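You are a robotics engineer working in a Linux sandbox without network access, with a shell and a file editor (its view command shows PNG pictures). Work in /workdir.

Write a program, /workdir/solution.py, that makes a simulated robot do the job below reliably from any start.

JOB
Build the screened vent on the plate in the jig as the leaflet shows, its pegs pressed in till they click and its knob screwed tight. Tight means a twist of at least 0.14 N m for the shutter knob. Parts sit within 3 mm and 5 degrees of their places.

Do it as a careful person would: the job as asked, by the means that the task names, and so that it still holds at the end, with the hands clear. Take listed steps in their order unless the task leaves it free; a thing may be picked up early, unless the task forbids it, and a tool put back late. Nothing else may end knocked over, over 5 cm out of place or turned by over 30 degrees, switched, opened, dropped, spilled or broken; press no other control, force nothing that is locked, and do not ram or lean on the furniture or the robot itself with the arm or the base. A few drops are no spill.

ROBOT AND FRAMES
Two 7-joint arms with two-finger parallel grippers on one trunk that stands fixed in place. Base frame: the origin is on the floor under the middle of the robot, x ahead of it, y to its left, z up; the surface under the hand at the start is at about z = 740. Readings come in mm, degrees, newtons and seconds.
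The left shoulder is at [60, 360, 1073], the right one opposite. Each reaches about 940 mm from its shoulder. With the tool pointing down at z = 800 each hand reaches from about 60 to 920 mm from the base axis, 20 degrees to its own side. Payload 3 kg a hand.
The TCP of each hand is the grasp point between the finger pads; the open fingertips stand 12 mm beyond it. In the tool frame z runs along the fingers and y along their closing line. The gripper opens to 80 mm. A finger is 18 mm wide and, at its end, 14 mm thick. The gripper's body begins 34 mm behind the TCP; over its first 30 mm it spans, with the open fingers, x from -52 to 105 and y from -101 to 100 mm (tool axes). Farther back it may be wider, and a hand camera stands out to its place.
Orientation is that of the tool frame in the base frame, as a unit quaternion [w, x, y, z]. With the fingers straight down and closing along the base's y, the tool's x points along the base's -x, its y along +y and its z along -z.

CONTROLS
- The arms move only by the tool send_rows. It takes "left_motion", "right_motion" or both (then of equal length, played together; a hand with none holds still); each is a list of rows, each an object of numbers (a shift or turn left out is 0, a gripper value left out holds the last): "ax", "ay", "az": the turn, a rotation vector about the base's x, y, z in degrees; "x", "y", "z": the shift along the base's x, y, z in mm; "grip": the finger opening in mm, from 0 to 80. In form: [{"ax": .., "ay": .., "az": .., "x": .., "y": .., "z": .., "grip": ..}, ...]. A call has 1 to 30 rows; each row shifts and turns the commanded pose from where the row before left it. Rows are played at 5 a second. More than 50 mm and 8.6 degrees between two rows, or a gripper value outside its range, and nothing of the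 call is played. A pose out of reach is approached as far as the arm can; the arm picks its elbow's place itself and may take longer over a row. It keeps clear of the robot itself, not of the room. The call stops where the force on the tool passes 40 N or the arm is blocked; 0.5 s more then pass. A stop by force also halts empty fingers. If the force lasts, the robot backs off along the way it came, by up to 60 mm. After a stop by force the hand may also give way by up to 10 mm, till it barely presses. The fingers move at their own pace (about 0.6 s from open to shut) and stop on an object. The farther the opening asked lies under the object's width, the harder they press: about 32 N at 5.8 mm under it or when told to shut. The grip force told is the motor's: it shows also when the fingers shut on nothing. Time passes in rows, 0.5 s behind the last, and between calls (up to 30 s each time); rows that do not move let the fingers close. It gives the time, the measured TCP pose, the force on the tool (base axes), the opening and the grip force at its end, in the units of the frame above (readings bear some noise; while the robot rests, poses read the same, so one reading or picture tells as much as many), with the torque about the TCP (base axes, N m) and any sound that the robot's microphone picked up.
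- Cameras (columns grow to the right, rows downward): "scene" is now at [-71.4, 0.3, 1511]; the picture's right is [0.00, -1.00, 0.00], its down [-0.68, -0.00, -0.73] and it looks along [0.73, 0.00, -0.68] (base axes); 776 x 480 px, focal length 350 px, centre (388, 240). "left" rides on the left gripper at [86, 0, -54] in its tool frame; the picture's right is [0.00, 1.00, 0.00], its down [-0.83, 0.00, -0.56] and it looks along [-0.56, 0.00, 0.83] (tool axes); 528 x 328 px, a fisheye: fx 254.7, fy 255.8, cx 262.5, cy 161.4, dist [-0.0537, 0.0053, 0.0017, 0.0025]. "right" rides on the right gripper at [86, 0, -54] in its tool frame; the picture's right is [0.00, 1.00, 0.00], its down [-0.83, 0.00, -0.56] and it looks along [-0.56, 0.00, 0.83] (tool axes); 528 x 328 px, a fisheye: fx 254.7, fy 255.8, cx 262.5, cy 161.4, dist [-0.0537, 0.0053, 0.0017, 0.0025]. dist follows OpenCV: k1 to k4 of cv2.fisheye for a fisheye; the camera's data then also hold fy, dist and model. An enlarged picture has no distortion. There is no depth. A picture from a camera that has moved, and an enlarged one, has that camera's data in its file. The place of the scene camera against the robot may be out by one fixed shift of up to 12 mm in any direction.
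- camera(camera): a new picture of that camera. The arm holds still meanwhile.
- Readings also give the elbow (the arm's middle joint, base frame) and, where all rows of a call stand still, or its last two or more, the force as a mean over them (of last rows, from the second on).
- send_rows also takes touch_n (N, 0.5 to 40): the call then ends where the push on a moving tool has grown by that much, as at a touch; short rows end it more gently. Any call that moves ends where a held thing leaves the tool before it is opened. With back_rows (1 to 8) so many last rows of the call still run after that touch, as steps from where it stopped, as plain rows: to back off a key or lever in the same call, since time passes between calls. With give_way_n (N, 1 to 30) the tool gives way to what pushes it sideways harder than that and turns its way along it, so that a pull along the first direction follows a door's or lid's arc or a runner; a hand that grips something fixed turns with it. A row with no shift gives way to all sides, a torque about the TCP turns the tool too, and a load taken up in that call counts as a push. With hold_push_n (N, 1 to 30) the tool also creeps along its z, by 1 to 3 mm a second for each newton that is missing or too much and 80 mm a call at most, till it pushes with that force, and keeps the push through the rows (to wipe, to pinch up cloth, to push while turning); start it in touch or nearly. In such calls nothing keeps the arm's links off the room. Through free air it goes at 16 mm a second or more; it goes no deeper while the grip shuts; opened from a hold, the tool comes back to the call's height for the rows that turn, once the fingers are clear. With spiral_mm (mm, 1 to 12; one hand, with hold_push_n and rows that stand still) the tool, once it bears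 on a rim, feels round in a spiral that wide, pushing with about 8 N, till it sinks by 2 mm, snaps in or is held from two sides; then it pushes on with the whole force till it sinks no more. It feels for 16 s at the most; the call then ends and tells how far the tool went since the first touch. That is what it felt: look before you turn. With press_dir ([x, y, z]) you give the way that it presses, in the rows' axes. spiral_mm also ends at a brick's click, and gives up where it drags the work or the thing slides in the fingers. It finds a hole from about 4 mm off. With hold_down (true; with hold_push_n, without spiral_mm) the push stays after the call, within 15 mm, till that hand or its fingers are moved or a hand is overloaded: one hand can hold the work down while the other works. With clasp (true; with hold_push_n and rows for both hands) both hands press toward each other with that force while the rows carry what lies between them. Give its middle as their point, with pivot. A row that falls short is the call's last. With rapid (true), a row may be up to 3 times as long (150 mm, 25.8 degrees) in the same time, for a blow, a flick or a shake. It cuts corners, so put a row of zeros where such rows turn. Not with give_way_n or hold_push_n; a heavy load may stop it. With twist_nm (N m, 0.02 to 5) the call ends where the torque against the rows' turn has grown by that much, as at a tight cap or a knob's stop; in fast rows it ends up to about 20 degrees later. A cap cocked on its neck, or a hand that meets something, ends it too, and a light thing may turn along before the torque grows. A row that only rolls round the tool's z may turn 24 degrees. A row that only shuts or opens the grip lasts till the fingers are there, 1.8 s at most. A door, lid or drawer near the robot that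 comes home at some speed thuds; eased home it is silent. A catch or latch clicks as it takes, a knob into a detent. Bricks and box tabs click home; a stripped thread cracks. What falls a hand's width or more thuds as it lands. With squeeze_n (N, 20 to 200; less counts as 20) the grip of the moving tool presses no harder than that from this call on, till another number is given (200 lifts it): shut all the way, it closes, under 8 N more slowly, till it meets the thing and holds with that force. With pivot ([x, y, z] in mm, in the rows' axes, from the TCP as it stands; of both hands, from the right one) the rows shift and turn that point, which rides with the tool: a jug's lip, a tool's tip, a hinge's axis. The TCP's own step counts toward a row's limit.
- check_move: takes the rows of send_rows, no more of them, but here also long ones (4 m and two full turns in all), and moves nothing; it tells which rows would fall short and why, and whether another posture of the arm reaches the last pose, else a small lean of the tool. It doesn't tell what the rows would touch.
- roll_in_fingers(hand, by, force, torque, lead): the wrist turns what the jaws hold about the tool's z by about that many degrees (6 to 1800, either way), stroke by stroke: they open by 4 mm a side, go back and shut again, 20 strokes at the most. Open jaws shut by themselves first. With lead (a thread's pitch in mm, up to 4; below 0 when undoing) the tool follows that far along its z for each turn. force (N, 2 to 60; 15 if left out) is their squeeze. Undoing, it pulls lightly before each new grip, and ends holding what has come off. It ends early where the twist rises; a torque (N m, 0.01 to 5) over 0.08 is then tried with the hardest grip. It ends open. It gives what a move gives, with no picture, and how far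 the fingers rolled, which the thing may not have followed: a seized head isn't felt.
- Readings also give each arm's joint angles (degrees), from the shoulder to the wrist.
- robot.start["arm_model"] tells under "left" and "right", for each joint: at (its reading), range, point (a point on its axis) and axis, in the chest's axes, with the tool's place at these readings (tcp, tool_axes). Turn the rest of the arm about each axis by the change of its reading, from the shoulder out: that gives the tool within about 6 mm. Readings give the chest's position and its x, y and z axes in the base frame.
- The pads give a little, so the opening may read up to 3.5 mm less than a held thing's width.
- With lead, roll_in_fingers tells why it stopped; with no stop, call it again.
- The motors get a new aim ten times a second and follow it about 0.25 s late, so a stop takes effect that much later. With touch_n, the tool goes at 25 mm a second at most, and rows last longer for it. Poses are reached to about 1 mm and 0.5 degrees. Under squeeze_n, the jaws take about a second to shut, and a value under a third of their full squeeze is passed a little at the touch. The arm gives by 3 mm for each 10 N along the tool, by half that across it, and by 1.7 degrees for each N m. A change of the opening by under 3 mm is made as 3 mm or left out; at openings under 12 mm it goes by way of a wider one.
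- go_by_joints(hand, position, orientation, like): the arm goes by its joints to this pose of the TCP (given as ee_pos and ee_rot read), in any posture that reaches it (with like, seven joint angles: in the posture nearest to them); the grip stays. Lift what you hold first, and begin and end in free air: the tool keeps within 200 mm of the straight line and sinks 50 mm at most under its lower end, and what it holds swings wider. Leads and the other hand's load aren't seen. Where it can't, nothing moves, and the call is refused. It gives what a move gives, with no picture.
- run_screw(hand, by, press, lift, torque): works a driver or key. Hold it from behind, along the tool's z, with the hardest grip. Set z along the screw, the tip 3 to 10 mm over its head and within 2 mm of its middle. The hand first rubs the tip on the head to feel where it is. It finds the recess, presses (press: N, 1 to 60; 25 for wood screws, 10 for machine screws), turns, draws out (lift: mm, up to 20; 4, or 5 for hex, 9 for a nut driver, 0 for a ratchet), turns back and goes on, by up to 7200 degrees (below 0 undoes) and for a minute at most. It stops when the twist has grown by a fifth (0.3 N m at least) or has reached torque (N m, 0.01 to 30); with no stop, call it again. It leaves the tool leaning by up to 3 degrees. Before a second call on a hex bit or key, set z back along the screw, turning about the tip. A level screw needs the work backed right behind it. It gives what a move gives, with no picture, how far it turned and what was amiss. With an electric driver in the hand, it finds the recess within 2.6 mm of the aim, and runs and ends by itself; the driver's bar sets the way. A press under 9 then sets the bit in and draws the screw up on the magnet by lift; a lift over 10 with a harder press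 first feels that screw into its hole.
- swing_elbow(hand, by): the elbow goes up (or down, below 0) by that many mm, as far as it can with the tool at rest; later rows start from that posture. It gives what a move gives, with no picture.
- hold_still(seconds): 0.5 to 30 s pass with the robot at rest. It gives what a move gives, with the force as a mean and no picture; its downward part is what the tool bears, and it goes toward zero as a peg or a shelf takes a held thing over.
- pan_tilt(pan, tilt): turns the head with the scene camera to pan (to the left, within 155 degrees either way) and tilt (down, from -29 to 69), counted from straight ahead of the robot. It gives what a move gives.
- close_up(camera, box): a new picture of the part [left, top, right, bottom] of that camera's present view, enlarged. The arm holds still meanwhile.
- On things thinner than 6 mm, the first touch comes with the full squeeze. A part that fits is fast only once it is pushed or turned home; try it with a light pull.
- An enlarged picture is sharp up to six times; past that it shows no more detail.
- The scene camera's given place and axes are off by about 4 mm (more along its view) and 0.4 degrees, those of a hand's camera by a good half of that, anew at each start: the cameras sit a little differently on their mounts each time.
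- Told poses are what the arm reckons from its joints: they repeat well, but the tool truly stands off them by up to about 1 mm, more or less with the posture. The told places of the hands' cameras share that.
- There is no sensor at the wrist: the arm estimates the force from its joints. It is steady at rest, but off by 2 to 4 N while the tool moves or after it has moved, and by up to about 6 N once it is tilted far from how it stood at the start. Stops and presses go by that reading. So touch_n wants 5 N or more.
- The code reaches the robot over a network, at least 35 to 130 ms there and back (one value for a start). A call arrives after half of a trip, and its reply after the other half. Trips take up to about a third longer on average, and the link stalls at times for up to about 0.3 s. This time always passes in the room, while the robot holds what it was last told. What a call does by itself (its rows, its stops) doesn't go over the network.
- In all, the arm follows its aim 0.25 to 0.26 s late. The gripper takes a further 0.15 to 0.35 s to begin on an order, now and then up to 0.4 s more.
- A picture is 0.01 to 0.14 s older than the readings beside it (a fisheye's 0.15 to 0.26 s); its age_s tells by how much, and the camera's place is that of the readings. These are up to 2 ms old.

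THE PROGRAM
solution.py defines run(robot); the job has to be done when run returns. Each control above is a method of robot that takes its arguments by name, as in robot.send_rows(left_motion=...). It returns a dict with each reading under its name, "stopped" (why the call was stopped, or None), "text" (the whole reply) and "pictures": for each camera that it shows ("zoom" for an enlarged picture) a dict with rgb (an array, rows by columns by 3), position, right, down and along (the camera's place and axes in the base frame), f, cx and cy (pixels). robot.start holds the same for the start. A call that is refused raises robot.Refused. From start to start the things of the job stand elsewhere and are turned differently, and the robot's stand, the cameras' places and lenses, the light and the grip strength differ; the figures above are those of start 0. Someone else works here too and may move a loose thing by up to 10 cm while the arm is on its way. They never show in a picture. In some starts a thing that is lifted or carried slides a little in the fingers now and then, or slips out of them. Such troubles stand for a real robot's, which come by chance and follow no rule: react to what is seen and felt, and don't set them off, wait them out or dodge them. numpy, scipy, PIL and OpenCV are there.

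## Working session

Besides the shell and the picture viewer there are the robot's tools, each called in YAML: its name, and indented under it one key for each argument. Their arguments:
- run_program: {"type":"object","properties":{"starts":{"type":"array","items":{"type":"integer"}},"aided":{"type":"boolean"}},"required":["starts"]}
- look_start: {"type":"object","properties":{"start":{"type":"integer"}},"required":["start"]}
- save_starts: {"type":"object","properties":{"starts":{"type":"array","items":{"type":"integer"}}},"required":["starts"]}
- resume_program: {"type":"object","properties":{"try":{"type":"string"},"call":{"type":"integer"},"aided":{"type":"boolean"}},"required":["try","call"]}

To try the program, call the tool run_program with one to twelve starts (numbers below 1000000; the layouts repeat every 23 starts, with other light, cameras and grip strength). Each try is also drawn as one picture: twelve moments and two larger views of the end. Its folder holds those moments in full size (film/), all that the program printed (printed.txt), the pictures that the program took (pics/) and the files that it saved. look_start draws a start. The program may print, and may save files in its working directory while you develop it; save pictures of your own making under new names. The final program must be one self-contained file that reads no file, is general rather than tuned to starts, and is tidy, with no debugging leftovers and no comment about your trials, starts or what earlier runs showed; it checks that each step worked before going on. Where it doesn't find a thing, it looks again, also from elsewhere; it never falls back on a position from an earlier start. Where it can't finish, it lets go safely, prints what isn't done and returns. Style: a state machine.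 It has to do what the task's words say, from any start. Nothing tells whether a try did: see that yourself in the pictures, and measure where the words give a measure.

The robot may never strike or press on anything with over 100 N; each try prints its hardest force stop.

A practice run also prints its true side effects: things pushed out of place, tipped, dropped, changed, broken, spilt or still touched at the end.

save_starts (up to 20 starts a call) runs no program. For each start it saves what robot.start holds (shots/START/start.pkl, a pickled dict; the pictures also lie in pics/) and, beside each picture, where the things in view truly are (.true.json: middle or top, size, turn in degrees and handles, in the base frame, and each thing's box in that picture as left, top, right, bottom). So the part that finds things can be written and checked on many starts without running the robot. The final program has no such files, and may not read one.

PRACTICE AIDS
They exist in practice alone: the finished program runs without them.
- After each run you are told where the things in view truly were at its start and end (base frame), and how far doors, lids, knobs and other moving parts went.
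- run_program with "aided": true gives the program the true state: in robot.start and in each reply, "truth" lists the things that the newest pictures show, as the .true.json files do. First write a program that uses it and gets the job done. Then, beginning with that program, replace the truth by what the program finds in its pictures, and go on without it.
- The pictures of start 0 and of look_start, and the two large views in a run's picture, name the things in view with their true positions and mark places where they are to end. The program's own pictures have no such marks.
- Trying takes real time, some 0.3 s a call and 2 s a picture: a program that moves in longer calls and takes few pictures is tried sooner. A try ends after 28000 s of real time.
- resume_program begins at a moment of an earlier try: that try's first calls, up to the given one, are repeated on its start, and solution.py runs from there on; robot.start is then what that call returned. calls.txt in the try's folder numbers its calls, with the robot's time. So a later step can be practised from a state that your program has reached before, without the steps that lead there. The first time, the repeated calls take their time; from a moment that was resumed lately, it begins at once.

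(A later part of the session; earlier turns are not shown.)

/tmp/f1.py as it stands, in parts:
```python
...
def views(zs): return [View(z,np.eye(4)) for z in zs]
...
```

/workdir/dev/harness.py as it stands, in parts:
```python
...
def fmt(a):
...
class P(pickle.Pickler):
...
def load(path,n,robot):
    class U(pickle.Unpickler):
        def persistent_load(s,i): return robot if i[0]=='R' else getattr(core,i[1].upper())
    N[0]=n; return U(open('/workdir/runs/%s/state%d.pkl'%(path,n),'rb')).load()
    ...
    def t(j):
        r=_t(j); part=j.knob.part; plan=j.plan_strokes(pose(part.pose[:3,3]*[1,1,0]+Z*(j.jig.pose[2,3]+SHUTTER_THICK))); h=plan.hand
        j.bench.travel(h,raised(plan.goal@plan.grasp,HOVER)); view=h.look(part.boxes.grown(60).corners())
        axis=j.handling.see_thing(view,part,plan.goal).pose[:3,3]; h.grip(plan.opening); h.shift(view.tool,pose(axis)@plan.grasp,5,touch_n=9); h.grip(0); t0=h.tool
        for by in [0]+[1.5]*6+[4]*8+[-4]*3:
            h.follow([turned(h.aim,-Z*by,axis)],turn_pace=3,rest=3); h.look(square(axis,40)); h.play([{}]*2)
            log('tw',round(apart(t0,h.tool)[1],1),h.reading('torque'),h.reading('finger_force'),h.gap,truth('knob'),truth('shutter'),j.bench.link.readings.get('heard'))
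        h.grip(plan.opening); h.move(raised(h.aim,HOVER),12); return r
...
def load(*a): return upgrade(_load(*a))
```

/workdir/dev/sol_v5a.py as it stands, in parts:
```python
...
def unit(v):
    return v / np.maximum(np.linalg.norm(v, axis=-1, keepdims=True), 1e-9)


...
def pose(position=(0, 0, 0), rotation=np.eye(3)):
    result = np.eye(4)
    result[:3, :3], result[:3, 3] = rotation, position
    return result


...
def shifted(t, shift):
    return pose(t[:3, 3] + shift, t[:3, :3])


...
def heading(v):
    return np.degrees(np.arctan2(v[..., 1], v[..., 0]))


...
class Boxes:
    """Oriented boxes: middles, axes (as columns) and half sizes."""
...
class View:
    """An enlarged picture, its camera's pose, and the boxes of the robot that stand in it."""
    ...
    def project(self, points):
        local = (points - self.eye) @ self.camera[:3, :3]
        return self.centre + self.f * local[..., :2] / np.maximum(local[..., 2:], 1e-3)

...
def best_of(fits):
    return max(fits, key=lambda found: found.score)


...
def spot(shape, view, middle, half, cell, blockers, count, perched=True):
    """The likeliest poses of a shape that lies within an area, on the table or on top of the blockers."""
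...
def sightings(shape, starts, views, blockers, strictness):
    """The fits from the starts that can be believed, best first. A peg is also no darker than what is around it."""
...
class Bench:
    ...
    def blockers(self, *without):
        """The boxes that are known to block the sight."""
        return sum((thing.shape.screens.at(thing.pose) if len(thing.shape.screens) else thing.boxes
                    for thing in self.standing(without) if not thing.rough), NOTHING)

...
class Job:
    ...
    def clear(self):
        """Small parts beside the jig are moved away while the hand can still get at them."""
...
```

run_program:
  starts: [312,313,314,315,316,317,318,319,320,321,322,323]
  aided: true

```text
start 312: the program ran to its end; ended at 1832 s after 876 calls; force stops 0; side effects: none; picture: runs/057_start312/film.png
truly, at the start (base frame, mm): insect screen middle [810.0, 188.0, 756.0], turned 0.0 degrees; slotted shutter middle [849.0, 354.0, 760.0], turned 47.0 degrees; rebated guide middle [704.0, -229.0, 749.0], turned -1.0 degrees; rebated guide middle [741.0, -334.0, 749.0], turned -1.0 degrees; headed peg middle [571.0, -48.0, 747.0], turned -116.0 degrees; headed peg middle [554.0, -93.0, 747.0], turned -178.0 degrees; headed peg middle [619.0, 179.0, 747.0], turned -143.0 degrees; headed peg middle [710.0, -120.0, 747.0], turned 27.0 degrees; shutter knob middle [648.0, -108.0, 758.0], turned 51.0 degrees; vent plate middle [810.0, -30.0, 760.0], turned -90.0 degrees
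truly, at the end (base frame, mm): insect screen middle [810.0, -31.0, 765.0], turned -90.0 degrees; slotted shutter middle [811.0, -29.0, 779.0], turned 90.0 degrees; rebated guide middle [850.0, -30.0, 777.0], turned -90.0 degrees; rebated guide middle [770.0, -30.0, 777.0], turned 90.0 degrees; headed peg middle [767.0, -115.0, 777.0], turned -132.0 degrees; headed peg middle [853.0, -115.0, 777.0], turned -108.0 degrees; headed peg middle [853.0, 55.0, 777.0], turned 119.0 degrees; headed peg middle [767.0, 55.0, 777.0], turned -175.0 degrees; shutter knob middle [811.0, -29.0, 797.0], turned 51.0 degrees
the shutter: dropped shutter
the shutter: the shutter is no longer where it was
the pegs: dropped peg
The vent is built.

start 313: the program ran to its end; ended at 2237 s after 1009 calls; force stops 0; side effects: none; picture: runs/057_start313/film.png
truly, at the start (base frame, mm): insect screen middle [810.0, 188.0, 756.0], turned 0.0 degrees; slotted shutter middle [793.0, 361.0, 759.0], turned -88.0 degrees; rebated guide middle [768.0, -341.0, 749.0], turned 179.0 degrees; rebated guide middle [602.0, -240.0, 749.0], turned 79.0 degrees; headed peg middle [584.0, 124.0, 747.0], turned 143.0 degrees; headed peg middle [559.0, 65.0, 747.0], turned 167.0 degrees; headed peg middle [680.0, 266.0, 747.0], turned 80.0 degrees; headed peg middle [718.0, -151.0, 754.0], turned -174.0 degrees; shutter knob middle [564.0, -39.0, 758.0], turned 77.0 degrees
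truly, at the end (base frame, mm): insect screen middle [810.0, -30.0, 765.0], turned -90.0 degrees; slotted shutter middle [810.0, -30.0, 779.0], turned -90.0 degrees; rebated guide middle [770.0, -30.0, 777.0], turned 90.0 degrees; rebated guide middle [850.0, -30.0, 777.0], turned -90.0 degrees; headed peg middle [853.0, 55.0, 777.0], turned 97.0 degrees; headed peg middle [767.0, -115.0, 777.0], turned -175.0 degrees; headed peg middle [767.0, 55.0, 777.0], turned 169.0 degrees; headed peg middle [853.0, -115.0, 777.0], turned -108.0 degrees; shutter knob middle [810.0, -30.0, 797.0], turned -103.0 degrees
the shutter: dropped shutter
clearing the room round the jig: dropped peg
the near guide: dropped guide
the pegs: dropped peg
the pegs: stopped in row 14 (right hand): the held thing left the tool; the commanded pose is now the measured one
the pegs: stopped in row 9 (right hand): the held thing left the tool; the commanded pose is now the measured one
The vent is built.

start 314: the program ran to its end; ended at 1800 s after 815 calls; force stops 0; side effects: none; picture: runs/057_start314/film.png
truly, at the start (base frame, mm): insect screen middle [810.0, 138.0, 756.0], turned 0.0 degrees; slotted shutter middle [771.0, 284.0, 759.0], turned 169.0 degrees; rebated guide middle [806.0, -263.0, 749.0], turned 4.0 degrees; rebated guide middle [738.0, -390.0, 749.0], turned 33.0 degrees; headed peg middle [670.0, 97.0, 747.0], turned 158.0 degrees; headed peg middle [600.0, 76.0, 747.0], turned -86.0 degrees; headed peg middle [914.0, -367.0, 747.0], turned -137.0 degrees; headed peg middle [595.0, 3.0, 747.0], turned 56.0 degrees; shutter knob middle [622.0, -187.0, 758.0], turned 79.0 degrees; vent plate middle [810.0, -80.0, 760.0], turned -90.0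 degrees
truly, at the end (base frame, mm): insect screen middle [810.0, -80.0, 765.0], turned 90.0 degrees; slotted shutter middle [810.0, -79.0, 779.0], turned 90.0 degrees; rebated guide middle [770.0, -80.0, 777.0], turned 90.0 degrees; rebated guide middle [850.0, -80.0, 777.0], turned -90.0 degrees; headed peg middle [853.0, 5.0, 777.0], turned 106.0 degrees; headed peg middle [767.0, -165.0, 777.0], turned -136.0 degrees; headed peg middle [767.0, 5.0, 777.0], turned 179.0 degrees; headed peg middle [853.0, -165.0, 777.0], turned -111.0 degrees; shutter knob middle [810.0, -79.0, 797.0], turned -134.0 degrees
the near guide: the guide is no longer where it was
the knob: dropped knob
The vent is built.

start 315: the program ran to its end; ended at 2918 s after 1293 calls; force stops 1, the hardest at 40 N; side effects: none; picture: runs/057_start315/film.png
truly, at the start (base frame, mm): insect screen middle [810.0, 188.0, 756.0], turned 0.0 degrees; slotted shutter middle [794.0, 268.0, 765.0], turned 21.0 degrees; rebated guide middle [631.0, -239.0, 749.0], turned 103.0 degrees; rebated guide middle [827.0, -410.0, 749.0], turned -32.0 degrees; headed peg middle [600.0, 124.0, 747.0], turned 134.0 degrees; headed peg middle [713.0, 125.0, 747.0], turned 2.0 degrees; headed peg middle [636.0, 217.0, 747.0], turned 161.0 degrees; headed peg middle [631.0, -36.0, 747.0], turned -172.0 degrees; shutter knob middle [680.0, 148.0, 758.0], turned 146.0 degrees; vent plate middle [810.0, -30.0, 760.0], turned -90.0 degrees
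truly, at the end (base frame, mm): insect screen middle [810.0, -31.0, 765.0], turned -90.0 degrees; slotted shutter middle [811.0, -30.0, 779.0], turned 90.0 degrees; rebated guide middle [850.0, -30.0, 777.0], turned -90.0 degrees; rebated guide middle [770.0, -30.0, 777.0], turned 90.0 degrees; headed peg middle [853.0, -115.0, 777.0], turned -109.0 degrees; headed peg middle [853.0, 55.0, 778.0], turned 154.0 degrees; headed peg middle [767.0, -115.0, 777.0], turned 10.0 degrees; headed peg middle [767.0, 55.0, 777.0], turned -145.0 degrees; shutter knob middle [811.0, -30.0, 797.0], turned -34.0 degrees
the screen: dropped screen
the shutter: dropped shutter
the shutter: the fingers met something beside the shutter
clearing the room round the jig: dropped knob
the near guide: dropped guide
the pegs: dropped peg
the pegs: the peg does not find its hole
the pegs: dropped peg
The vent is built.

start 316: the program ran to its end; ended at 3178 s after 1381 calls; force stops 0; side effects: none; picture: runs/057_start316/film.png
truly, at the start (base frame, mm): insect screen middle [810.0, 288.0, 756.0], turned 0.0 degrees; slotted shutter middle [675.0, 341.0, 751.0], turned 97.0 degrees; rebated guide middle [743.0, -123.0, 749.0], turned 0.0 degrees; rebated guide middle [808.0, -299.0, 749.0], turned 28.0 degrees; headed peg middle [581.0, 55.0, 747.0], turned 174.0 degrees; headed peg middle [525.0, -110.0, 747.0], turned -153.0 degrees; headed peg middle [605.0, 214.0, 747.0], turned 126.0 degrees; headed peg middle [670.0, -57.0, 747.0], turned -88.0 degrees; shutter knob middle [739.0, 222.0, 758.0], turned -89.0 degrees; vent plate middle [810.0, 70.0, 760.0], turned -90.0 degrees
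truly, at the end (base frame, mm): insect screen middle [810.0, 70.0, 765.0], turned 90.0 degrees; slotted shutter middle [810.0, 71.0, 779.0], turned -90.0 degrees; rebated guide middle [850.0, 70.0, 777.0], turned -90.0 degrees; rebated guide middle [770.0, 70.0, 777.0], turned 90.0 degrees; headed peg middle [767.0, 155.0, 777.0], turned -162.0 degrees; headed peg middle [853.0, -15.0, 777.0], turned 170.0 degrees; headed peg middle [767.0, -15.0, 777.0], turned 174.0 degrees; headed peg middle [853.0, 155.0, 777.0], turned 111.0 degrees; shutter knob middle [810.0, 71.0, 797.0], turned 92.0 degrees
the screen: dropped screen
the screen: the screen is no longer where it was
the screen: a screen is missing
the screen: the screen is no longer where it was
the screen: the screen is no longer where it was
the screen: the screen is no longer where it was
the shutter: dropped shutter
the far guide: stopped in row 15 (left hand): the held thing left the tool; the commanded pose is now the measured one
the near guide: dropped guide
the pegs: dropped peg
the knob: dropped knob
The vent is built.

start 317: the program ran to its end; ended at 2045 s after 953 calls; force stops 0; side effects: none; picture: runs/057_start317/film.png
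truly, at the start (base frame, mm): insect screen middle [810.0, 288.0, 756.0], turned 0.0 degrees; slotted shutter middle [879.0, 409.0, 761.0], turned 6.0 degrees; rebated guide middle [791.0, -118.0, 749.0], turned 2.0 degrees; rebated guide middle [845.0, -188.0, 749.0], turned 176.0 degrees; headed peg middle [693.0, 370.0, 747.0], turned 122.0 degrees; headed peg middle [823.0, 236.0, 749.0], turned -83.0 degrees; headed peg middle [655.0, -44.0, 747.0], turned -96.0 degrees; headed peg middle [624.0, 164.0, 747.0], turned 131.0 degrees; shutter knob middle [749.0, -292.0, 758.0], turned -68.0 degrees; vent plate middle [810.0, 70.0, 760.0], turned -90.0 degrees
truly, at the end (base frame, mm): insect screen middle [810.0, 70.0, 765.0], turned -90.0 degrees; slotted shutter middle [810.0, 70.0, 779.0], turned 90.0 degrees; rebated guide middle [850.0, 70.0, 777.0], turned -90.0 degrees; rebated guide middle [770.0, 70.0, 777.0], turned 90.0 degrees; headed peg middle [853.0, 155.0, 777.0], turned 90.0 degrees; headed peg middle [853.0, -15.0, 777.0], turned -109.0 degrees; headed peg middle [767.0, -15.0, 777.0], turned 175.0 degrees; headed peg middle [767.0, 155.0, 777.0], turned 10.0 degrees; shutter knob middle [810.0, 70.0, 797.0], turned 62.0 degrees
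the shutter: stopped in row 9 (left hand): the held thing left the tool; the commanded pose is now the measured one
the shutter: dropped shutter
the near guide: dropped guide
the pegs: dropped peg
the knob: stopped in row 5 (right hand): the held thing left the tool; the commanded pose is now the measured one
the knob: stopped in row 8 (right hand): the held thing left the tool; the commanded pose is now the measured one
the knob: stopped in row 6 (right hand): the held thing left the tool; the commanded pose is now the measured one
The vent is built.

start 318: the program ran to its end; ended at 2345 s after 973 calls; force stops 0; side effects: none; picture: runs/057_start318/film.png
truly, at the start (base frame, mm): insect screen middle [810.0, 188.0, 756.0], turned 0.0 degrees; slotted shutter middle [842.0, 358.0, 758.0], turned -136.0 degrees; rebated guide middle [797.0, -227.0, 749.0], turned -7.0 degrees; rebated guide middle [734.0, -381.0, 749.0], turned 21.0 degrees; headed peg middle [605.0, -115.0, 747.0], turned 84.0 degrees; headed peg middle [562.0, -25.0, 747.0], turned -146.0 degrees; headed peg middle [643.0, 21.0, 747.0], turned -151.0 degrees; headed peg middle [611.0, 82.0, 747.0], turned -156.0 degrees; shutter knob middle [700.0, 46.0, 758.0], turned -18.0 degrees; vent plate middle [810.0, -30.0, 760.0], turned -90.0 degrees
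truly, at the end (base frame, mm): insect screen middle [810.0, -30.0, 765.0], turned -90.0 degrees; slotted shutter middle [810.0, -30.0, 779.0], turned 90.0 degrees; rebated guide middle [771.0, -30.0, 777.0], turned 90.0 degrees; rebated guide middle [850.0, -30.0, 777.0], turned -90.0 degrees; headed peg middle [853.0, 55.0, 777.0], turned 122.0 degrees; headed peg middle [853.0, -115.0, 777.0], turned -122.0 degrees; headed peg middle [767.0, 55.0, 777.0], turned -172.0 degrees; headed peg middle [767.0, -115.0, 777.0], turned 124.0 degrees; shutter knob middle [810.0, -30.0, 797.0], turned 162.0 degrees
the shutter: dropped shutter
the shutter: the shutter is no longer where it was
the pegs: dropped peg
The vent is built.

start 319: the program ran to its end; ended at 1784 s after 864 calls; force stops 0; side effects: none; picture: runs/057_start319/film.png
truly, at the start (base frame, mm): insect screen middle [810.0, 88.0, 756.0], turned 0.0 degrees; slotted shutter middle [859.0, 236.0, 761.0], turned 65.0 degrees; rebated guide middle [876.0, -348.0, 749.0], turned 34.0 degrees; rebated guide middle [560.0, -330.0, 749.0], turned 64.0 degrees; headed peg middle [586.0, -148.0, 747.0], turned -73.0 degrees; headed peg middle [596.0, -30.0, 747.0], turned -85.0 degrees; headed peg middle [637.0, -105.0, 747.0], turned -166.0 degrees; headed peg middle [696.0, -409.0, 747.0], turned 92.0 degrees; shutter knob middle [707.0, -276.0, 758.0], turned -31.0 degrees
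truly, at the end (base frame, mm): insect screen middle [810.0, -130.0, 765.0], turned 90.0 degrees; slotted shutter middle [810.0, -130.0, 779.0], turned 90.0 degrees; rebated guide middle [770.0, -130.0, 777.0], turned 90.0 degrees; rebated guide middle [850.0, -130.0, 777.0], turned -90.0 degrees; headed peg middle [853.0, -45.0, 777.0], turned 119.0 degrees; headed peg middle [767.0, -215.0, 777.0], turned -131.0 degrees; headed peg middle [767.0, -45.0, 777.0], turned -10.0 degrees; headed peg middle [853.0, -215.0, 777.0], turned -142.0 degrees; shutter knob middle [810.0, -130.0, 797.0], turned -110.0 degrees
the shutter: dropped shutter
clearing the room round the jig: dropped knob
the far guide: dropped guide
the pegs: dropped peg
the pegs: stopped in row 5 (left hand): the held thing left the tool; the commanded pose is now the measured one
the pegs: dropped peg
The vent is built.

start 320: the program ran to its end; ended at 1704 s after 832 calls; force stops 0; side effects: none; picture: runs/057_start320/film.png
truly, at the start (base frame, mm): insect screen middle [810.0, 88.0, 756.0], turned 0.0 degrees; slotted shutter middle [779.0, 244.0, 758.0], turned 165.0 degrees; rebated guide middle [800.0, -325.0, 749.0], turned 0.0 degrees; rebated guide middle [939.0, -426.0, 749.0], turned 160.0 degrees; headed peg middle [640.0, -221.0, 747.0], turned -82.0 degrees; headed peg middle [551.0, -180.0, 747.0], turned -121.0 degrees; headed peg middle [819.0, -291.0, 747.0], turned -84.0 degrees; headed peg middle [652.0, -292.0, 747.0], turned -152.0 degrees; shutter knob middle [584.0, 36.0, 758.0], turned 69.0 degrees
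truly, at the end (base frame, mm): insect screen middle [810.0, -130.0, 765.0], turned 90.0 degrees; slotted shutter middle [811.0, -131.0, 779.0], turned -90.0 degrees; rebated guide middle [770.0, -130.0, 777.0], turned 90.0 degrees; rebated guide middle [850.0, -130.0, 777.0], turned -90.0 degrees; headed peg middle [853.0, -45.0, 778.0], turned 107.0 degrees; headed peg middle [767.0, -215.0, 777.0], turned -111.0 degrees; headed peg middle [853.0, -215.0, 777.0], turned -4.0 degrees; headed peg middle [767.0, -45.0, 777.0], turned -33.0 degrees; shutter knob middle [811.0, -131.0, 797.0], turned -152.0 degrees
clearing the room round the jig: the fingers missed the peg
the pegs: dropped peg
the knob: the knob is no longer where it was
The vent is built.

start 321: the program ran to its end; ended at 2284 s after 1001 calls; force stops 0; side effects: none; picture: runs/057_start321/film.png
truly, at the start (base frame, mm): insect screen middle [810.0, 238.0, 756.0], turned 0.0 degrees; slotted shutter middle [840.0, 366.0, 763.0], turned 54.0 degrees; rebated guide middle [802.0, -168.0, 749.0], turned 1.0 degrees; rebated guide middle [808.0, -268.0, 749.0], turned 14.0 degrees; headed peg middle [602.0, 14.0, 747.0], turned -95.0 degrees; headed peg middle [623.0, -63.0, 747.0], turned 124.0 degrees; headed peg middle [605.0, -134.0, 747.0], turned 31.0 degrees; headed peg middle [698.0, 70.0, 747.0], turned 165.0 degrees; shutter knob middle [678.0, -83.0, 758.0], turned 16.0 degrees; vent plate middle [810.0, 20.0, 760.0], turned -90.0 degrees
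truly, at the end (base frame, mm): insect screen middle [810.0, 20.0, 765.0], turned -90.0 degrees; slotted shutter middle [810.0, 19.0, 779.0], turned -90.0 degrees; rebated guide middle [850.0, 20.0, 777.0], turned -90.0 degrees; rebated guide middle [770.0, 20.0, 777.0], turned 90.0 degrees; headed peg middle [853.0, 105.0, 777.0], turned 49.0 degrees; headed peg middle [853.0, -65.0, 777.0], turned -119.0 degrees; headed peg middle [767.0, -65.0, 777.0], turned 156.0 degrees; headed peg middle [767.0, 105.0, 777.0], turned -71.0 degrees; shutter knob middle [810.0, 19.0, 797.0], turned -163.0 degrees
the shutter: dropped shutter
the shutter: the shutter is no longer where it was
clearing the room round the jig: dropped peg
the pegs: dropped peg
the pegs: the fingers missed the peg
the pegs: the fingers missed the peg
the pegs: stopped in row 1 (right hand): the held thing left the tool; the commanded pose is now the measured one
The vent is built.

start 322: the program ran to its end; ended at 1743 s after 796 calls; force stops 0; side effects: none; picture: runs/057_start322/film.png
truly, at the start (base frame, mm): insect screen middle [810.0, 188.0, 756.0], turned 0.0 degrees; slotted shutter middle [726.0, 310.0, 759.0], turned 122.0 degrees; rebated guide middle [777.0, -210.0, 749.0], turned -4.0 degrees; rebated guide middle [844.0, -379.0, 749.0], turned 128.0 degrees; headed peg middle [571.0, -111.0, 747.0], turned -136.0 degrees; headed peg middle [591.0, -180.0, 747.0], turned -86.0 degrees; headed peg middle [593.0, 170.0, 747.0], turned -179.0 degrees; headed peg middle [700.0, -30.0, 747.0], turned -73.0 degrees; shutter knob middle [657.0, -303.0, 758.0], turned -9.0 degrees
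truly, at the end (base frame, mm): insect screen middle [810.0, -31.0, 765.0], turned -90.0 degrees; slotted shutter middle [810.0, -30.0, 779.0], turned -90.0 degrees; rebated guide middle [770.0, -30.0, 777.0], turned 90.0 degrees; rebated guide middle [850.0, -31.0, 777.0], turned -90.0 degrees; headed peg middle [767.0, -116.0, 777.0], turned 166.0 degrees; headed peg middle [853.0, 54.0, 777.0], turned 101.0 degrees; headed peg middle [767.0, 54.0, 778.0], turned -174.0 degrees; headed peg middle [853.0, -116.0, 777.0], turned -120.0 degrees; shutter knob middle [810.0, -30.0, 797.0], turned 169.0 degrees
the shutter: dropped shutter
the shutter: the shutter is no longer where it was
the knob: dropped knob
The vent is built.

start 323: the program ran to its end; ended at 1629 s after 771 calls; force stops 0; side effects: none; picture: runs/057_start323/film.png
truly, at the start (base frame, mm): insect screen middle [810.0, 188.0, 756.0], turned 0.0 degrees; slotted shutter middle [802.0, 299.0, 765.0], turned 171.0 degrees; rebated guide middle [744.0, -237.0, 749.0], turned -7.0 degrees; rebated guide middle [770.0, -346.0, 749.0], turned -177.0 degrees; headed peg middle [501.0, -7.0, 747.0], turned 150.0 degrees; headed peg middle [655.0, -167.0, 747.0], turned -167.0 degrees; headed peg middle [679.0, 106.0, 749.0], turned 37.0 degrees; headed peg middle [754.0, 148.0, 747.0], turned 149.0 degrees; shutter knob middle [615.0, 34.0, 758.0], turned -25.0 degrees
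truly, at the end (base frame, mm): insect screen middle [810.0, -30.0, 765.0], turned -90.0 degrees; slotted shutter middle [809.0, -30.0, 779.0], turned 90.0 degrees; rebated guide middle [770.0, -30.0, 777.0], turned 90.0 degrees; rebated guide middle [850.0, -30.0, 777.0], turned -90.0 degrees; headed peg middle [767.0, -115.0, 777.0], turned 167.0 degrees; headed peg middle [853.0, 55.0, 777.0], turned 97.0 degrees; headed peg middle [767.0, 55.0, 777.0], turned 70.0 degrees; headed peg middle [853.0, -115.0, 777.0], turned -115.0 degrees; shutter knob middle [809.0, -30.0, 797.0], turned 155.0 degrees
clearing the room round the jig: dropped peg
the pegs: the peg is no longer where it was
The vent is built.
```

```bash
cd /workdir && grep -nE "DROP|TROUBLE|STATE|seen [12]" runs/057_start316/log.txt | awk -F: '{ $1=""; print }' | sed -E 's/ +/ /g' | awk '$1>=80 && $1<=520' | grep -E "DROP|TROUBLE|STATE|\[75[0-9]\.0, 7[0-9][0-9]\.0\]|tilt" | grep -vE "tilt(8[0-9]|9[0-9]) " | grep -vE "\[740.0, 7(58|77).0\]" | cut -c1-190 | head -70
```

```text
 98 STATE SCREEN
 101 seen 1 Fit 0.89/0.90 <810.1 288.4 753.6 y0.0 z[0.0, 0.0, 1.0]> [810.0, 288.0, 756.0] yaw0.0 tilt0 [754.0, 759.0]
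 103 seen 2 Fit 0.80/0.81 <810.1 288.2 753.7 y-0.1 z[0.01, -0.01, 1.0]> [810.0, 288.0, 756.0] yaw0.0 tilt0 [754.0, 759.0]
 116 DROP screen <761.5 114.5 826.2 y59.4 z[-0.19, -0.28, -0.94]>
 116 TROUBLE dropped screen
 122 seen 1 None [726.0, 138.0, 776.0] yaw-142.0 tilt6 [766.0, 786.0]
 124 seen 1 Fit 0.71/0.74 <675.1 341.6 739.5 y-263.0 z[-0.0, -0.0, 1.0]> [675.0, 341.0, 751.0] yaw97.0 tilt0 [740.0, 762.0]
 126 seen 2 Fit 0.70/0.71 <675.2 341.6 739.9 y-263.0 z[-0.0, -0.0, 1.0]> [675.0, 341.0, 751.0] yaw97.0 tilt0 [740.0, 762.0]
 164 seen 1 None [726.0, 138.0, 776.0] yaw-142.0 tilt6 [766.0, 786.0]
 168 seen 1 None [726.0, 138.0, 776.0] yaw-142.0 tilt6 [766.0, 786.0]
 171 seen 1 None [726.0, 138.0, 776.0] yaw-142.0 tilt6 [766.0, 786.0]
 173 seen 1 None [726.0, 138.0, 776.0] yaw-142.0 tilt6 [766.0, 786.0]
 178 seen 1 Fit 0.60/0.55 <826.4 188.2 739.1 y-0.6 z[-0.0, 0.0, 1.0]> [726.0, 138.0, 776.0] yaw-142.0 tilt6 [766.0, 786.0]
 180 seen 2 Fit 0.76/0.79 <827.3 186.9 736.7 y-0.1 z[0.0, 0.0, 1.0]> [726.0, 138.0, 776.0] yaw-142.0 tilt6 [766.0, 786.0]
 180 STATE SCREEN
 182 seen 1 Fit 0.66/0.63 <825.5 187.9 739.8 y-0.6 z[0.01, 0.02, 1.0]> [726.0, 138.0, 776.0] yaw-142.0 tilt6 [766.0, 786.0]
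 184 seen 2 None [726.0, 138.0, 776.0] yaw-142.0 tilt6 [766.0, 786.0]
 184 TROUBLE the screen is no longer where it was
 187 seen 1 Fit 0.64/0.62 <825.8 188.0 740.0 y-0.8 z[0.0, 0.04, 1.0]> [726.0, 138.0, 776.0] yaw-142.0 tilt6 [766.0, 786.0]
 189 seen 2 None [726.0, 138.0, 776.0] yaw-142.0 tilt6 [766.0, 786.0]
 191 seen 1 Fit 0.72/0.74 <675.2 341.4 739.3 y-263.0 z[-0.0, -0.0, 1.0]> [675.0, 341.0, 751.0] yaw97.0 tilt0 [740.0, 762.0]
 193 seen 2 Fit 0.68/0.70 <675.5 341.6 740.2 y-263.0 z[-0.0, -0.0, 1.0]> [675.0, 341.0, 751.0] yaw97.0 tilt0 [740.0, 762.0]
 231 seen 1 None [726.0, 138.0, 776.0] yaw-142.0 tilt6 [766.0, 786.0]
 234 seen 1 None [726.0, 138.0, 776.0] yaw-142.0 tilt6 [766.0, 786.0]
 236 seen 1 None [726.0, 138.0, 776.0] yaw-142.0 tilt6 [766.0, 786.0]
 238 seen 1 None [726.0, 138.0, 776.0] yaw-142.0 tilt6 [766.0, 786.0]
 248 seen 1 None [726.0, 138.0, 776.0] yaw-142.0 tilt6 [766.0, 786.0]
 250 seen 1 None [726.0, 138.0, 776.0] yaw-142.0 tilt6 [766.0, 786.0]
 258 seen 1 Fit 0.57/0.67 <743.8 2.6 740.3 y89.8 z[0.07, -0.0, 1.0]> [726.0, 138.0, 776.0] yaw-142.0 tilt6 [766.0, 786.0]
 260 seen 2 None [726.0, 138.0, 776.0] yaw-142.0 tilt6 [766.0, 786.0]
 311 STATE SCREEN
 311 TROUBLE a screen is missing
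 314 seen 1 Fit 0.71/0.74 <674.9 341.4 739.1 y-262.9 z[-0.0, -0.0, 1.0]> [675.0, 341.0, 751.0] yaw97.0 tilt0 [740.0, 762.0]
 316 seen 2 Fit 0.70/0.72 <674.9 341.4 739.3 y-262.9 z[-0.0, -0.0, 1.0]> [675.0, 341.0, 751.0] yaw97.0 tilt0 [740.0, 762.0]
 355 seen 1 None [726.0, 138.0, 776.0] yaw-142.0 tilt6 [766.0, 786.0]
 358 seen 1 Fit 0.50/0.51 <808.8 327.0 752.3 y89.9 z[0.01, -0.01, 1.0]> [726.0, 138.0, 776.0] yaw-142.0 tilt6 [766.0, 786.0]
 360 seen 2 Fit 0.54/0.54 <787.9 334.8 740.1 y89.9 z[-0.01, -0.01, 1.0]> [726.0, 138.0, 776.0] yaw-142.0 tilt6 [766.0, 786.0]
 360 STATE SCREEN
 362 seen 1 None [726.0, 138.0, 776.0] yaw-142.0 tilt6 [766.0, 786.0]
 362 TROUBLE the screen is no longer where it was
 365 seen 1 None [726.0, 138.0, 776.0] yaw-142.0 tilt6 [766.0, 786.0]
 367 seen 1 Fit 0.71/0.74 <674.5 341.2 739.4 y-263.0 z[-0.0, -0.0, 1.0]> [675.0, 341.0, 751.0] yaw97.0 tilt0 [740.0, 762.0]
 369 seen 2 Fit 0.67/0.68 <674.8 341.4 740.1 y-263.0 z[-0.0, -0.0, 1.0]> [675.0, 341.0, 751.0] yaw97.0 tilt0 [740.0, 762.0]
 408 seen 1 Fit 0.50/0.51 <808.6 327.8 752.0 y89.9 z[0.01, -0.01, 1.0]> [726.0, 138.0, 776.0] yaw-142.0 tilt6 [766.0, 786.0]
 411 seen 2 Fit 0.80/0.81 <787.3 324.1 736.2 y89.8 z[-0.0, 0.0, 1.0]> [726.0, 138.0, 776.0] yaw-142.0 tilt6 [766.0, 786.0]
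 411 STATE SCREEN
 413 seen 1 Fit 0.50/0.47 <811.1 327.3 750.8 y89.5 z[0.07, 0.21, 0.97]> [726.0, 138.0, 776.0] yaw-142.0 tilt6 [766.0, 786.0]
 415 seen 2 Fit 0.79/0.80 <787.6 324.2 737.0 y89.8 z[-0.0, -0.0, 1.0]> [726.0, 138.0, 776.0] yaw-142.0 tilt6 [766.0, 786.0]
 423 seen 1 Fit 0.50/0.46 <811.0 327.1 750.1 y89.5 z[0.07, 0.23, 0.97]> [726.0, 138.0, 776.0] yaw-142.0 tilt6 [766.0, 786.0]
 425 seen 2 Fit 0.76/0.78 <787.8 324.8 740.0 y89.8 z[-0.01, -0.0, 1.0]> [726.0, 138.0, 776.0] yaw-142.0 tilt6 [766.0, 786.0]
 440 seen 1 None [726.0, 138.0, 776.0] yaw-142.0 tilt6 [766.0, 786.0]
 440 TROUBLE the screen is no longer where it was
 443 seen 1 None [726.0, 138.0, 776.0] yaw-142.0 tilt6 [766.0, 786.0]
 445 seen 1 Fit 0.72/0.74 <674.8 341.5 739.6 y-263.0 z[-0.0, -0.0, 1.0]> [675.0, 341.0, 751.0] yaw97.0 tilt0 [740.0, 762.0]
 447 seen 2 Fit 0.69/0.70 <675.1 341.5 740.2 y-263.0 z[-0.0, -0.0, 1.0]> [675.0, 341.0, 751.0] yaw97.0 tilt0 [740.0, 762.0]
 486 seen 1 Fit 0.50/0.51 <808.8 327.5 752.0 y89.8 z[0.0, -0.0, 1.0]> [726.0, 138.0, 776.0] yaw-142.0 tilt6 [766.0, 786.0]
 488 seen 2 Fit 0.77/0.78 <787.4 325.1 740.2 y89.8 z[-0.0, 0.0, 1.0]> [726.0, 138.0, 776.0] yaw-142.0 tilt6 [766.0, 786.0]
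 488 STATE SCREEN
 490 seen 1 None [726.0, 138.0, 776.0] yaw-142.0 tilt6 [766.0, 786.0]
 490 TROUBLE the screen is no longer where it was
 493 seen 1 None [726.0, 138.0, 776.0] yaw-142.0 tilt6 [766.0, 786.0]
 495 seen 1 Fit 0.71/0.73 <674.8 341.7 739.4 y-262.9 z[-0.0, -0.0, 1.0]> [675.0, 341.0, 751.0] yaw97.0 tilt0 [740.0, 762.0]
 497 seen 2 Fit 0.69/0.71 <675.0 341.8 739.9 y-263.0 z[-0.0, -0.0, 1.0]> [675.0, 341.0, 751.0] yaw97.0 tilt0 [740.0, 762.0]
```

```bash
cd /workdir && cat dev/pics.py | head -20; ls runs/057_start316/v | awk -F. '$2=="jpg" && $1>=118 && $1<=190 {printf $1" "}'; python dev/pics.py 057_start316 3 420 122-122 178-180 411-411 425-425 && echo ok
```

```text
import sys,glob,os; sys.path.insert(0,'/workdir/dev')
from core import *
d=glob.glob('/workdir/runs/%s*'%sys.argv[1])[0]; cols=int(sys.argv[2]); size=int(sys.argv[3])
F=sorted(glob.glob(d+'/v/*.jpg')); sel=[]
for a in sys.argv[4:]:
    lo,hi=(a.split('-')+[a])[:2]; sel+=[f for f in F if int(lo)<=int(f[-8:-4])<=int(hi)]
if os.path.exists('/tmp/a.png'): os.remove('/tmp/a.png')
W('/tmp/a.png',tile([cv2.imread(f)[...,::-1] for f in sel],cols,size))
0122 0124 0126 0129 0131 0133 0135 0138 0141 0143 0145 0148 0150 0153 0155 0158 0160 0162 0164 0168 0171 0173 0176 0178 0180 0182 0184 0187 0189 ok
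```

View /tmp/a.png

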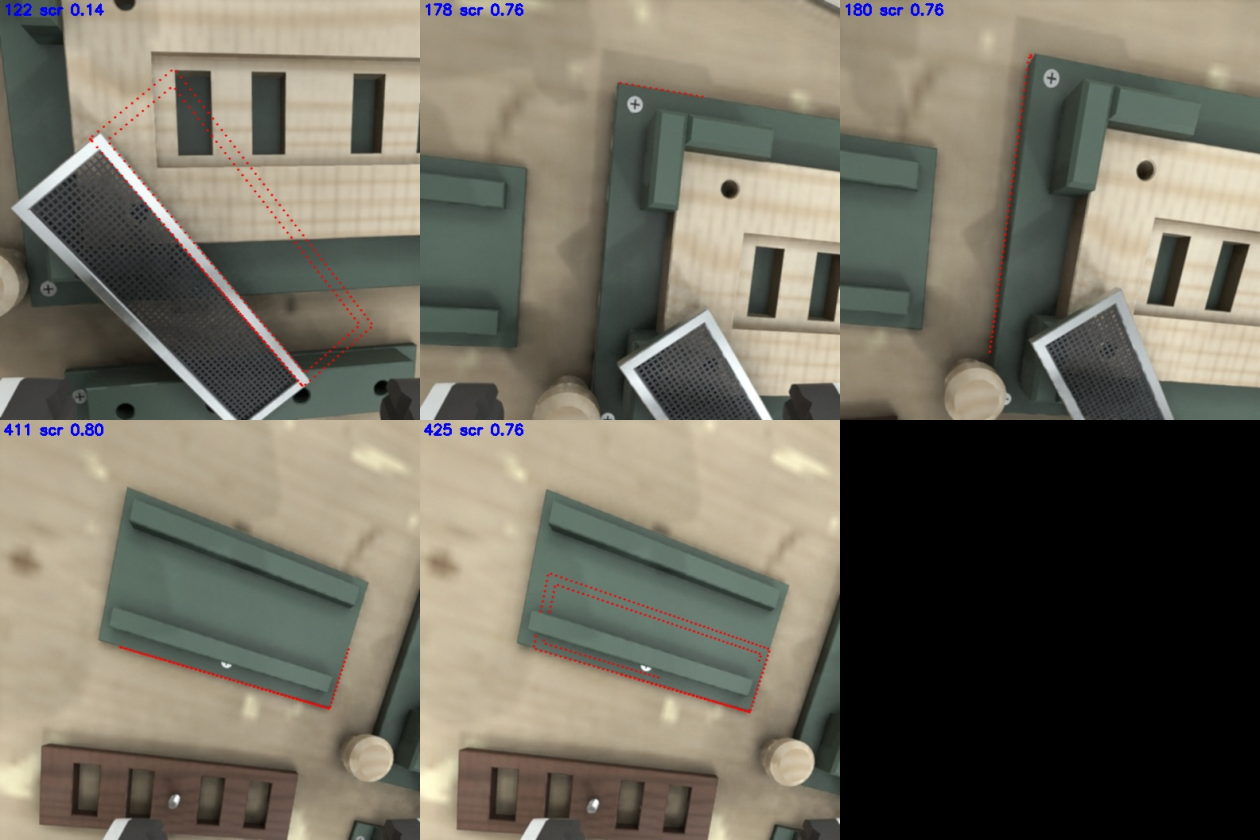

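```bash
cd /workdir && ls /tmp/w | head -60 | tr '\n' ' '; cat > /tmp/w/scr.py <<'EOF'
import sys,os,pickle,glob; sys.path.insert(0,'/workdir/dev'); os.chdir('/tmp/w')
import harness; from harness import *
def view_of(run,n):
    p=pickle.load(open('/workdir/runs/%s/v/%04d.pkl'%(run,n),'rb'))
    v=View(p,p['camera'],Boxes(*p['blockers']),p['tool']); v.truth=p['truth']; DRAWN.clear(); return v
class R: pass
def state(run,n):
    ns=sorted(int(os.path.basename(f)[5:-4]) for f in glob.glob('/workdir/runs/%s/state*.pkl'%run)); return load(run,max(k for k in ns if k<=n),None)
if __name__=='__main__':
    run='057_start316'; j=state(run,100); B=j.bench; s=B.all(SCREEN)[0]; bl=B.blockers(s)
    true=np.array([726,138,776.])
    for f in sorted(glob.glob('/workdir/runs/%s/v/*.pkl'%run)):
        n=int(f[-8:-4])
        if n<120 or n>640: continue
        v=view_of(run,n); uv=v.project(true)
        if not ((uv>90)&(uv<438)).all(): continue
        ray=v.camera[:3,2]; mid=v.eye+ray*(750-v.eye[2])/ray[2]
        c=spot(SCREEN,v,mid,(90,90),2.5,bl,5)
        print(n,mid.round(),[(round(a,2),t[:3,3].round().tolist(),round(heading(t[:3,0]))) for a,t in c][:5])
        print('    ',[fmt(x) for x in sightings(SCREEN,[t for _,t in c],[v],bl,0.5)][:3])
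EOF
timeout 550 python /tmp/w/scr.py 2>&1 | cut -c1-330 | head -30
```

```text
a0.txt a1.txt e1.py e2.py e3.py e4.py feas.py gstat.py gstat2.py layouts.txt log.txt mc.py mc0.txt mc1.txt sc.py sc2.py t1.py t10.py t11.py t12.py t13.py t14.py t15.py t16.py t2.py t3.py t4.py t5.py t6.py t7.py t8.py t9.py v wide.py 122 [737. 114. 750.] [(np.float64(0.09), [703.0, 128.0, 740.0], 48), (np.float64(0.09), [713.0, 138.0, 740.0], 48), (np.float64(0.09), [690.0, 113.0, 740.0], 48), (np.float64(0.09), [720.0, 148.0, 740.0], 48), (np.float64(0.08), [733.0, 153.0, 754.0], 45)]
     ['Fit 0.47/0.60 <723.0 140.5 762.7 y39.4 z[0.15, -0.13, 0.98]>', 'Fit 0.33/0.79 <718.7 134.4 769.3 y38.5 z[0.03, -0.19, 0.98]>']
176 [679. 168. 750.] [(np.float64(0.22), [703.0, 177.0, 768.0], 39), (np.float64(0.21), [673.0, 152.0, 768.0], 39), (np.float64(0.2), [755.0, 107.0, 768.0], 36), (np.float64(0.16), [723.0, 134.0, 740.0], 42), (np.float64(0.16), [703.0, 117.0, 740.0], 42)]
     ['Fit 0.87/0.89 <726.6 139.1 771.7 y37.2 z[-0.09, -0.01, 1.0]>']
244 [679. 170. 750.] [(np.float64(0.23), [703.0, 176.0, 768.0], 39), (np.float64(0.21), [750.0, 103.0, 768.0], 36), (np.float64(0.21), [673.0, 151.0, 768.0], 39), (np.float64(0.2), [685.0, 161.0, 768.0], 39), (np.float64(0.16), [680.0, 96.0, 740.0], 42)]
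     []
256 [682.  15. 750.] [(np.float64(0.28), [768.0, 71.0, 768.0], 90), (np.float64(0.27), [768.0, 56.0, 768.0], 90), (np.float64(0.25), [768.0, 41.0, 768.0], 90), (np.float64(0.22), [701.0, 21.0, 768.0], 90), (np.float64(0.12), [696.0, 26.0, 740.0], 90)]
     ['Fit 0.47/0.43 <771.2 35.9 762.7 y89.7 z[-0.0, 0.0, 1.0]>']
555 [651. 187. 750.] [(np.float64(0.33), [697.0, 116.0, 768.0], 36), (np.float64(0.21), [702.0, 176.0, 768.0], 39), (np.float64(0.2), [672.0, 151.0, 768.0], 39), (np.float64(0.17), [722.0, 131.0, 740.0], 42), (np.float64(0.17), [714.0, 123.0, 740.0], 42)]
     ['Fit 0.83/0.86 <726.7 138.2 770.4 y36.8 z[-0.09, 0.02, 1.0]>', 'Fit 0.61/0.76 <723.0 135.2 769.8 y36.8 z[-0.1, 0.03, 0.99]>']
557 [675.  72. 750.] [(np.float64(0.19), [677.0, 155.0, 768.0], 39), (np.float64(0.17), [664.0, 145.0, 768.0], 39), (np.float64(0.17), [754.0, 108.0, 768.0], 36), (np.float64(0.13), [719.0, 145.0, 740.0], 45), (np.float64(0.13), [692.0, 115.0, 740.0], 48)]
     ['Fit 0.63/0.77 <726.7 140.1 769.6 y38.2 z[-0.02, -0.1, 1.0]>']
559 [633. 119. 750.] [(np.float64(0.15), [704.0, 177.0, 768.0], 39), (np.float64(0.14), [684.0, 160.0, 768.0], 39), (np.float64(0.12), [719.0, 132.0, 740.0], 45), (np.float64(0.12), [689.0, 102.0, 740.0], 45), (np.float64(0.12), [704.0, 117.0, 740.0], 45)]
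     ['Fit 0.67/0.66 <724.8 136.9 752.6 y37.2 z[0.16, 0.12, 0.98]>']
561 [675.  71. 750.] [(np.float64(0.17), [676.0, 155.0, 768.0], 42), (np.float64(0.17), [754.0, 107.0, 768.0], 36), (np.float64(0.17), [666.0, 147.0, 768.0], 42), (np.float64(0.13), [719.0, 145.0, 740.0], 45), (np.float64(0.13), [689.0, 115.0, 740.0], 45)]
     ['Fit 0.63/0.82 <724.7 139.2 766.0 y38.3 z[-0.04, -0.1, 0.99]>']
563 [633. 118. 750.] [(np.float64(0.17), [700.0, 174.0, 768.0], 42), (np.float64(0.15), [665.0, 144.0, 768.0], 42), (np.float64(0.14), [662.0, 109.0, 768.0], 90), (np.float64(0.12), [690.0, 104.0, 740.0], 45), (np.float64(0.12), [720.0, 134.0, 740.0], 45)]
     ['Fit 0.70/0.67 <725.0 137.0 753.0 y37.2 z[0.16, 0.13, 0.98]>']
565 [745. 151. 750.] [(np.float64(0.18), [699.0, 117.0, 768.0], 36), (np.float64(0.15), [756.0, 160.0, 768.0], 36), (np.float64(0.15), [681.0, 105.0, 768.0], 36), (np.float64(0.15), [766.0, 167.0, 768.0], 36), (np.float64(0.07), [756.0, 165.0, 754.0], 39)]
     ['Fit 0.44/0.63 <768.5 170.5 778.0 y37.5 z[-0.09, -0.04, 1.0]>', 'Fit 0.36/0.45 <756.8 164.9 757.9 y37.4 z[-0.09, 0.05, 1.0]>', 'Fit 0.32/0.63 <761.6 165.3 777.3 y37.6 z[-0.07, -0.06, 1.0]>']
569 [751. 157. 750.] [(np.float64(0.13), [752.0, 156.0, 768.0], 36), (np.float64(0.12), [770.0, 168.0, 768.0], 36), (np.float64(0.1), [760.0, 108.0, 768.0], 36), (np.float64(0.1), [752.0, 103.0, 768.0], 36), (np.float64(0.07), [750.0, 98.0, 740.0], 129)]
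     ['Fit 0.41/0.43 <753.9 100.8 747.9 y-231.9 z[-0.09, -0.03, 1.0]>', 'Fit 0.40/0.57 <775.9 176.1 778.9 y37.4 z[-0.1, -0.02, 1.0]>', 'Fit 0.35/0.59 <760.6 164.3 777.2 y37.5 z[-0.08, -0.04, 1.0]>']
572 [748. 154. 750.] [(np.float64(0.15), [734.0, 143.0, 768.0], 36), (np.float64(0.12), [754.0, 98.0, 768.0], 36), (np.float64(0.11), [702.0, 180.0, 768.0], 39), (np.float64(0.11), [674.0, 158.0, 768.0], 39), (np.float64(0.06), [757.0, 180.0, 740.0], 42)]
     ['Fit 0.48/0.46 <731.9 142.0 773.5 y37.4 z[-0.11, -0.05, 0.99]>']
```

```bash
cd /workdir && cat > /tmp/w/scr2.py <<'EOF'
from scr import *
import time
run='057_start316'; j=state(run,100); B=j.bench; s=B.all(SCREEN)[0]; bl=B.blockers(s)
old=core.settle
def settle2(shape,start,views,blockers):
    f=old(shape,start,views,blockers)
    if shape is not SCREEN or f.score>0.75: return f
    sight=unit(views[0].eye-f.pose[:3,3])
    more=[core.fit(shape,shifted(f.pose,sight*by),views,blockers,(8,8,8,8,8,5),7) for by in (0,12,24)]
    b=best_of(more)
    return b if b.score>f.score+0.08 else f
for name,per,st in (('old',(28,),old),('perch',(28,36),old),('again',(28,),settle2),('both',(28,36),settle2)):
    core.HABITS[SCREEN]=core.HABITS[SCREEN]._replace(perches=per); core.settle=st; out=[]; t0=time.time()
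    for n in (122,176,244,555,557,559,561,563,565,569,572):
        v=view_of(run,n); ray=v.camera[:3,2]; mid=v.eye+ray*(750-v.eye[2])/ray[2]
        c=spot(SCREEN,v,mid,(90,90) if n in(176,244,555) else (35,35),2.5,bl,5)
        S=sightings(SCREEN,[t for _,t in c],[v],bl,0.5)
        out.append('%d:%.2f/%.0f'%(n,S[0].score,np.linalg.norm(S[0].pose[:3,3]-[726.3,138.4,773.5])) if S else '%d:-'%n)
    print(name,' '.join(out),round(time.time()-t0))
EOF
cd /tmp/w && timeout 570 python scr2.py 2>&1 | cut -c1-330 | head -30
```

```text
old 122:0.47/12 176:0.87/2 244:- 555:0.83/3 557:- 559:- 561:- 563:- 565:0.44/53 569:0.59/9 572:0.48/7 9
perch 122:0.78/2 176:0.87/2 244:0.85/2 555:0.83/2 557:- 559:- 561:- 563:- 565:0.78/0 569:0.64/5 572:0.48/7 10
again 122:0.77/2 176:0.87/2 244:- 555:0.83/2 557:- 559:- 561:- 563:- 565:0.44/53 569:0.59/9 572:0.48/7 11
both 122:0.78/2 176:0.87/2 244:0.85/2 555:0.83/2 557:- 559:- 561:- 563:- 565:0.78/0 569:0.64/5 572:0.48/7 12
```

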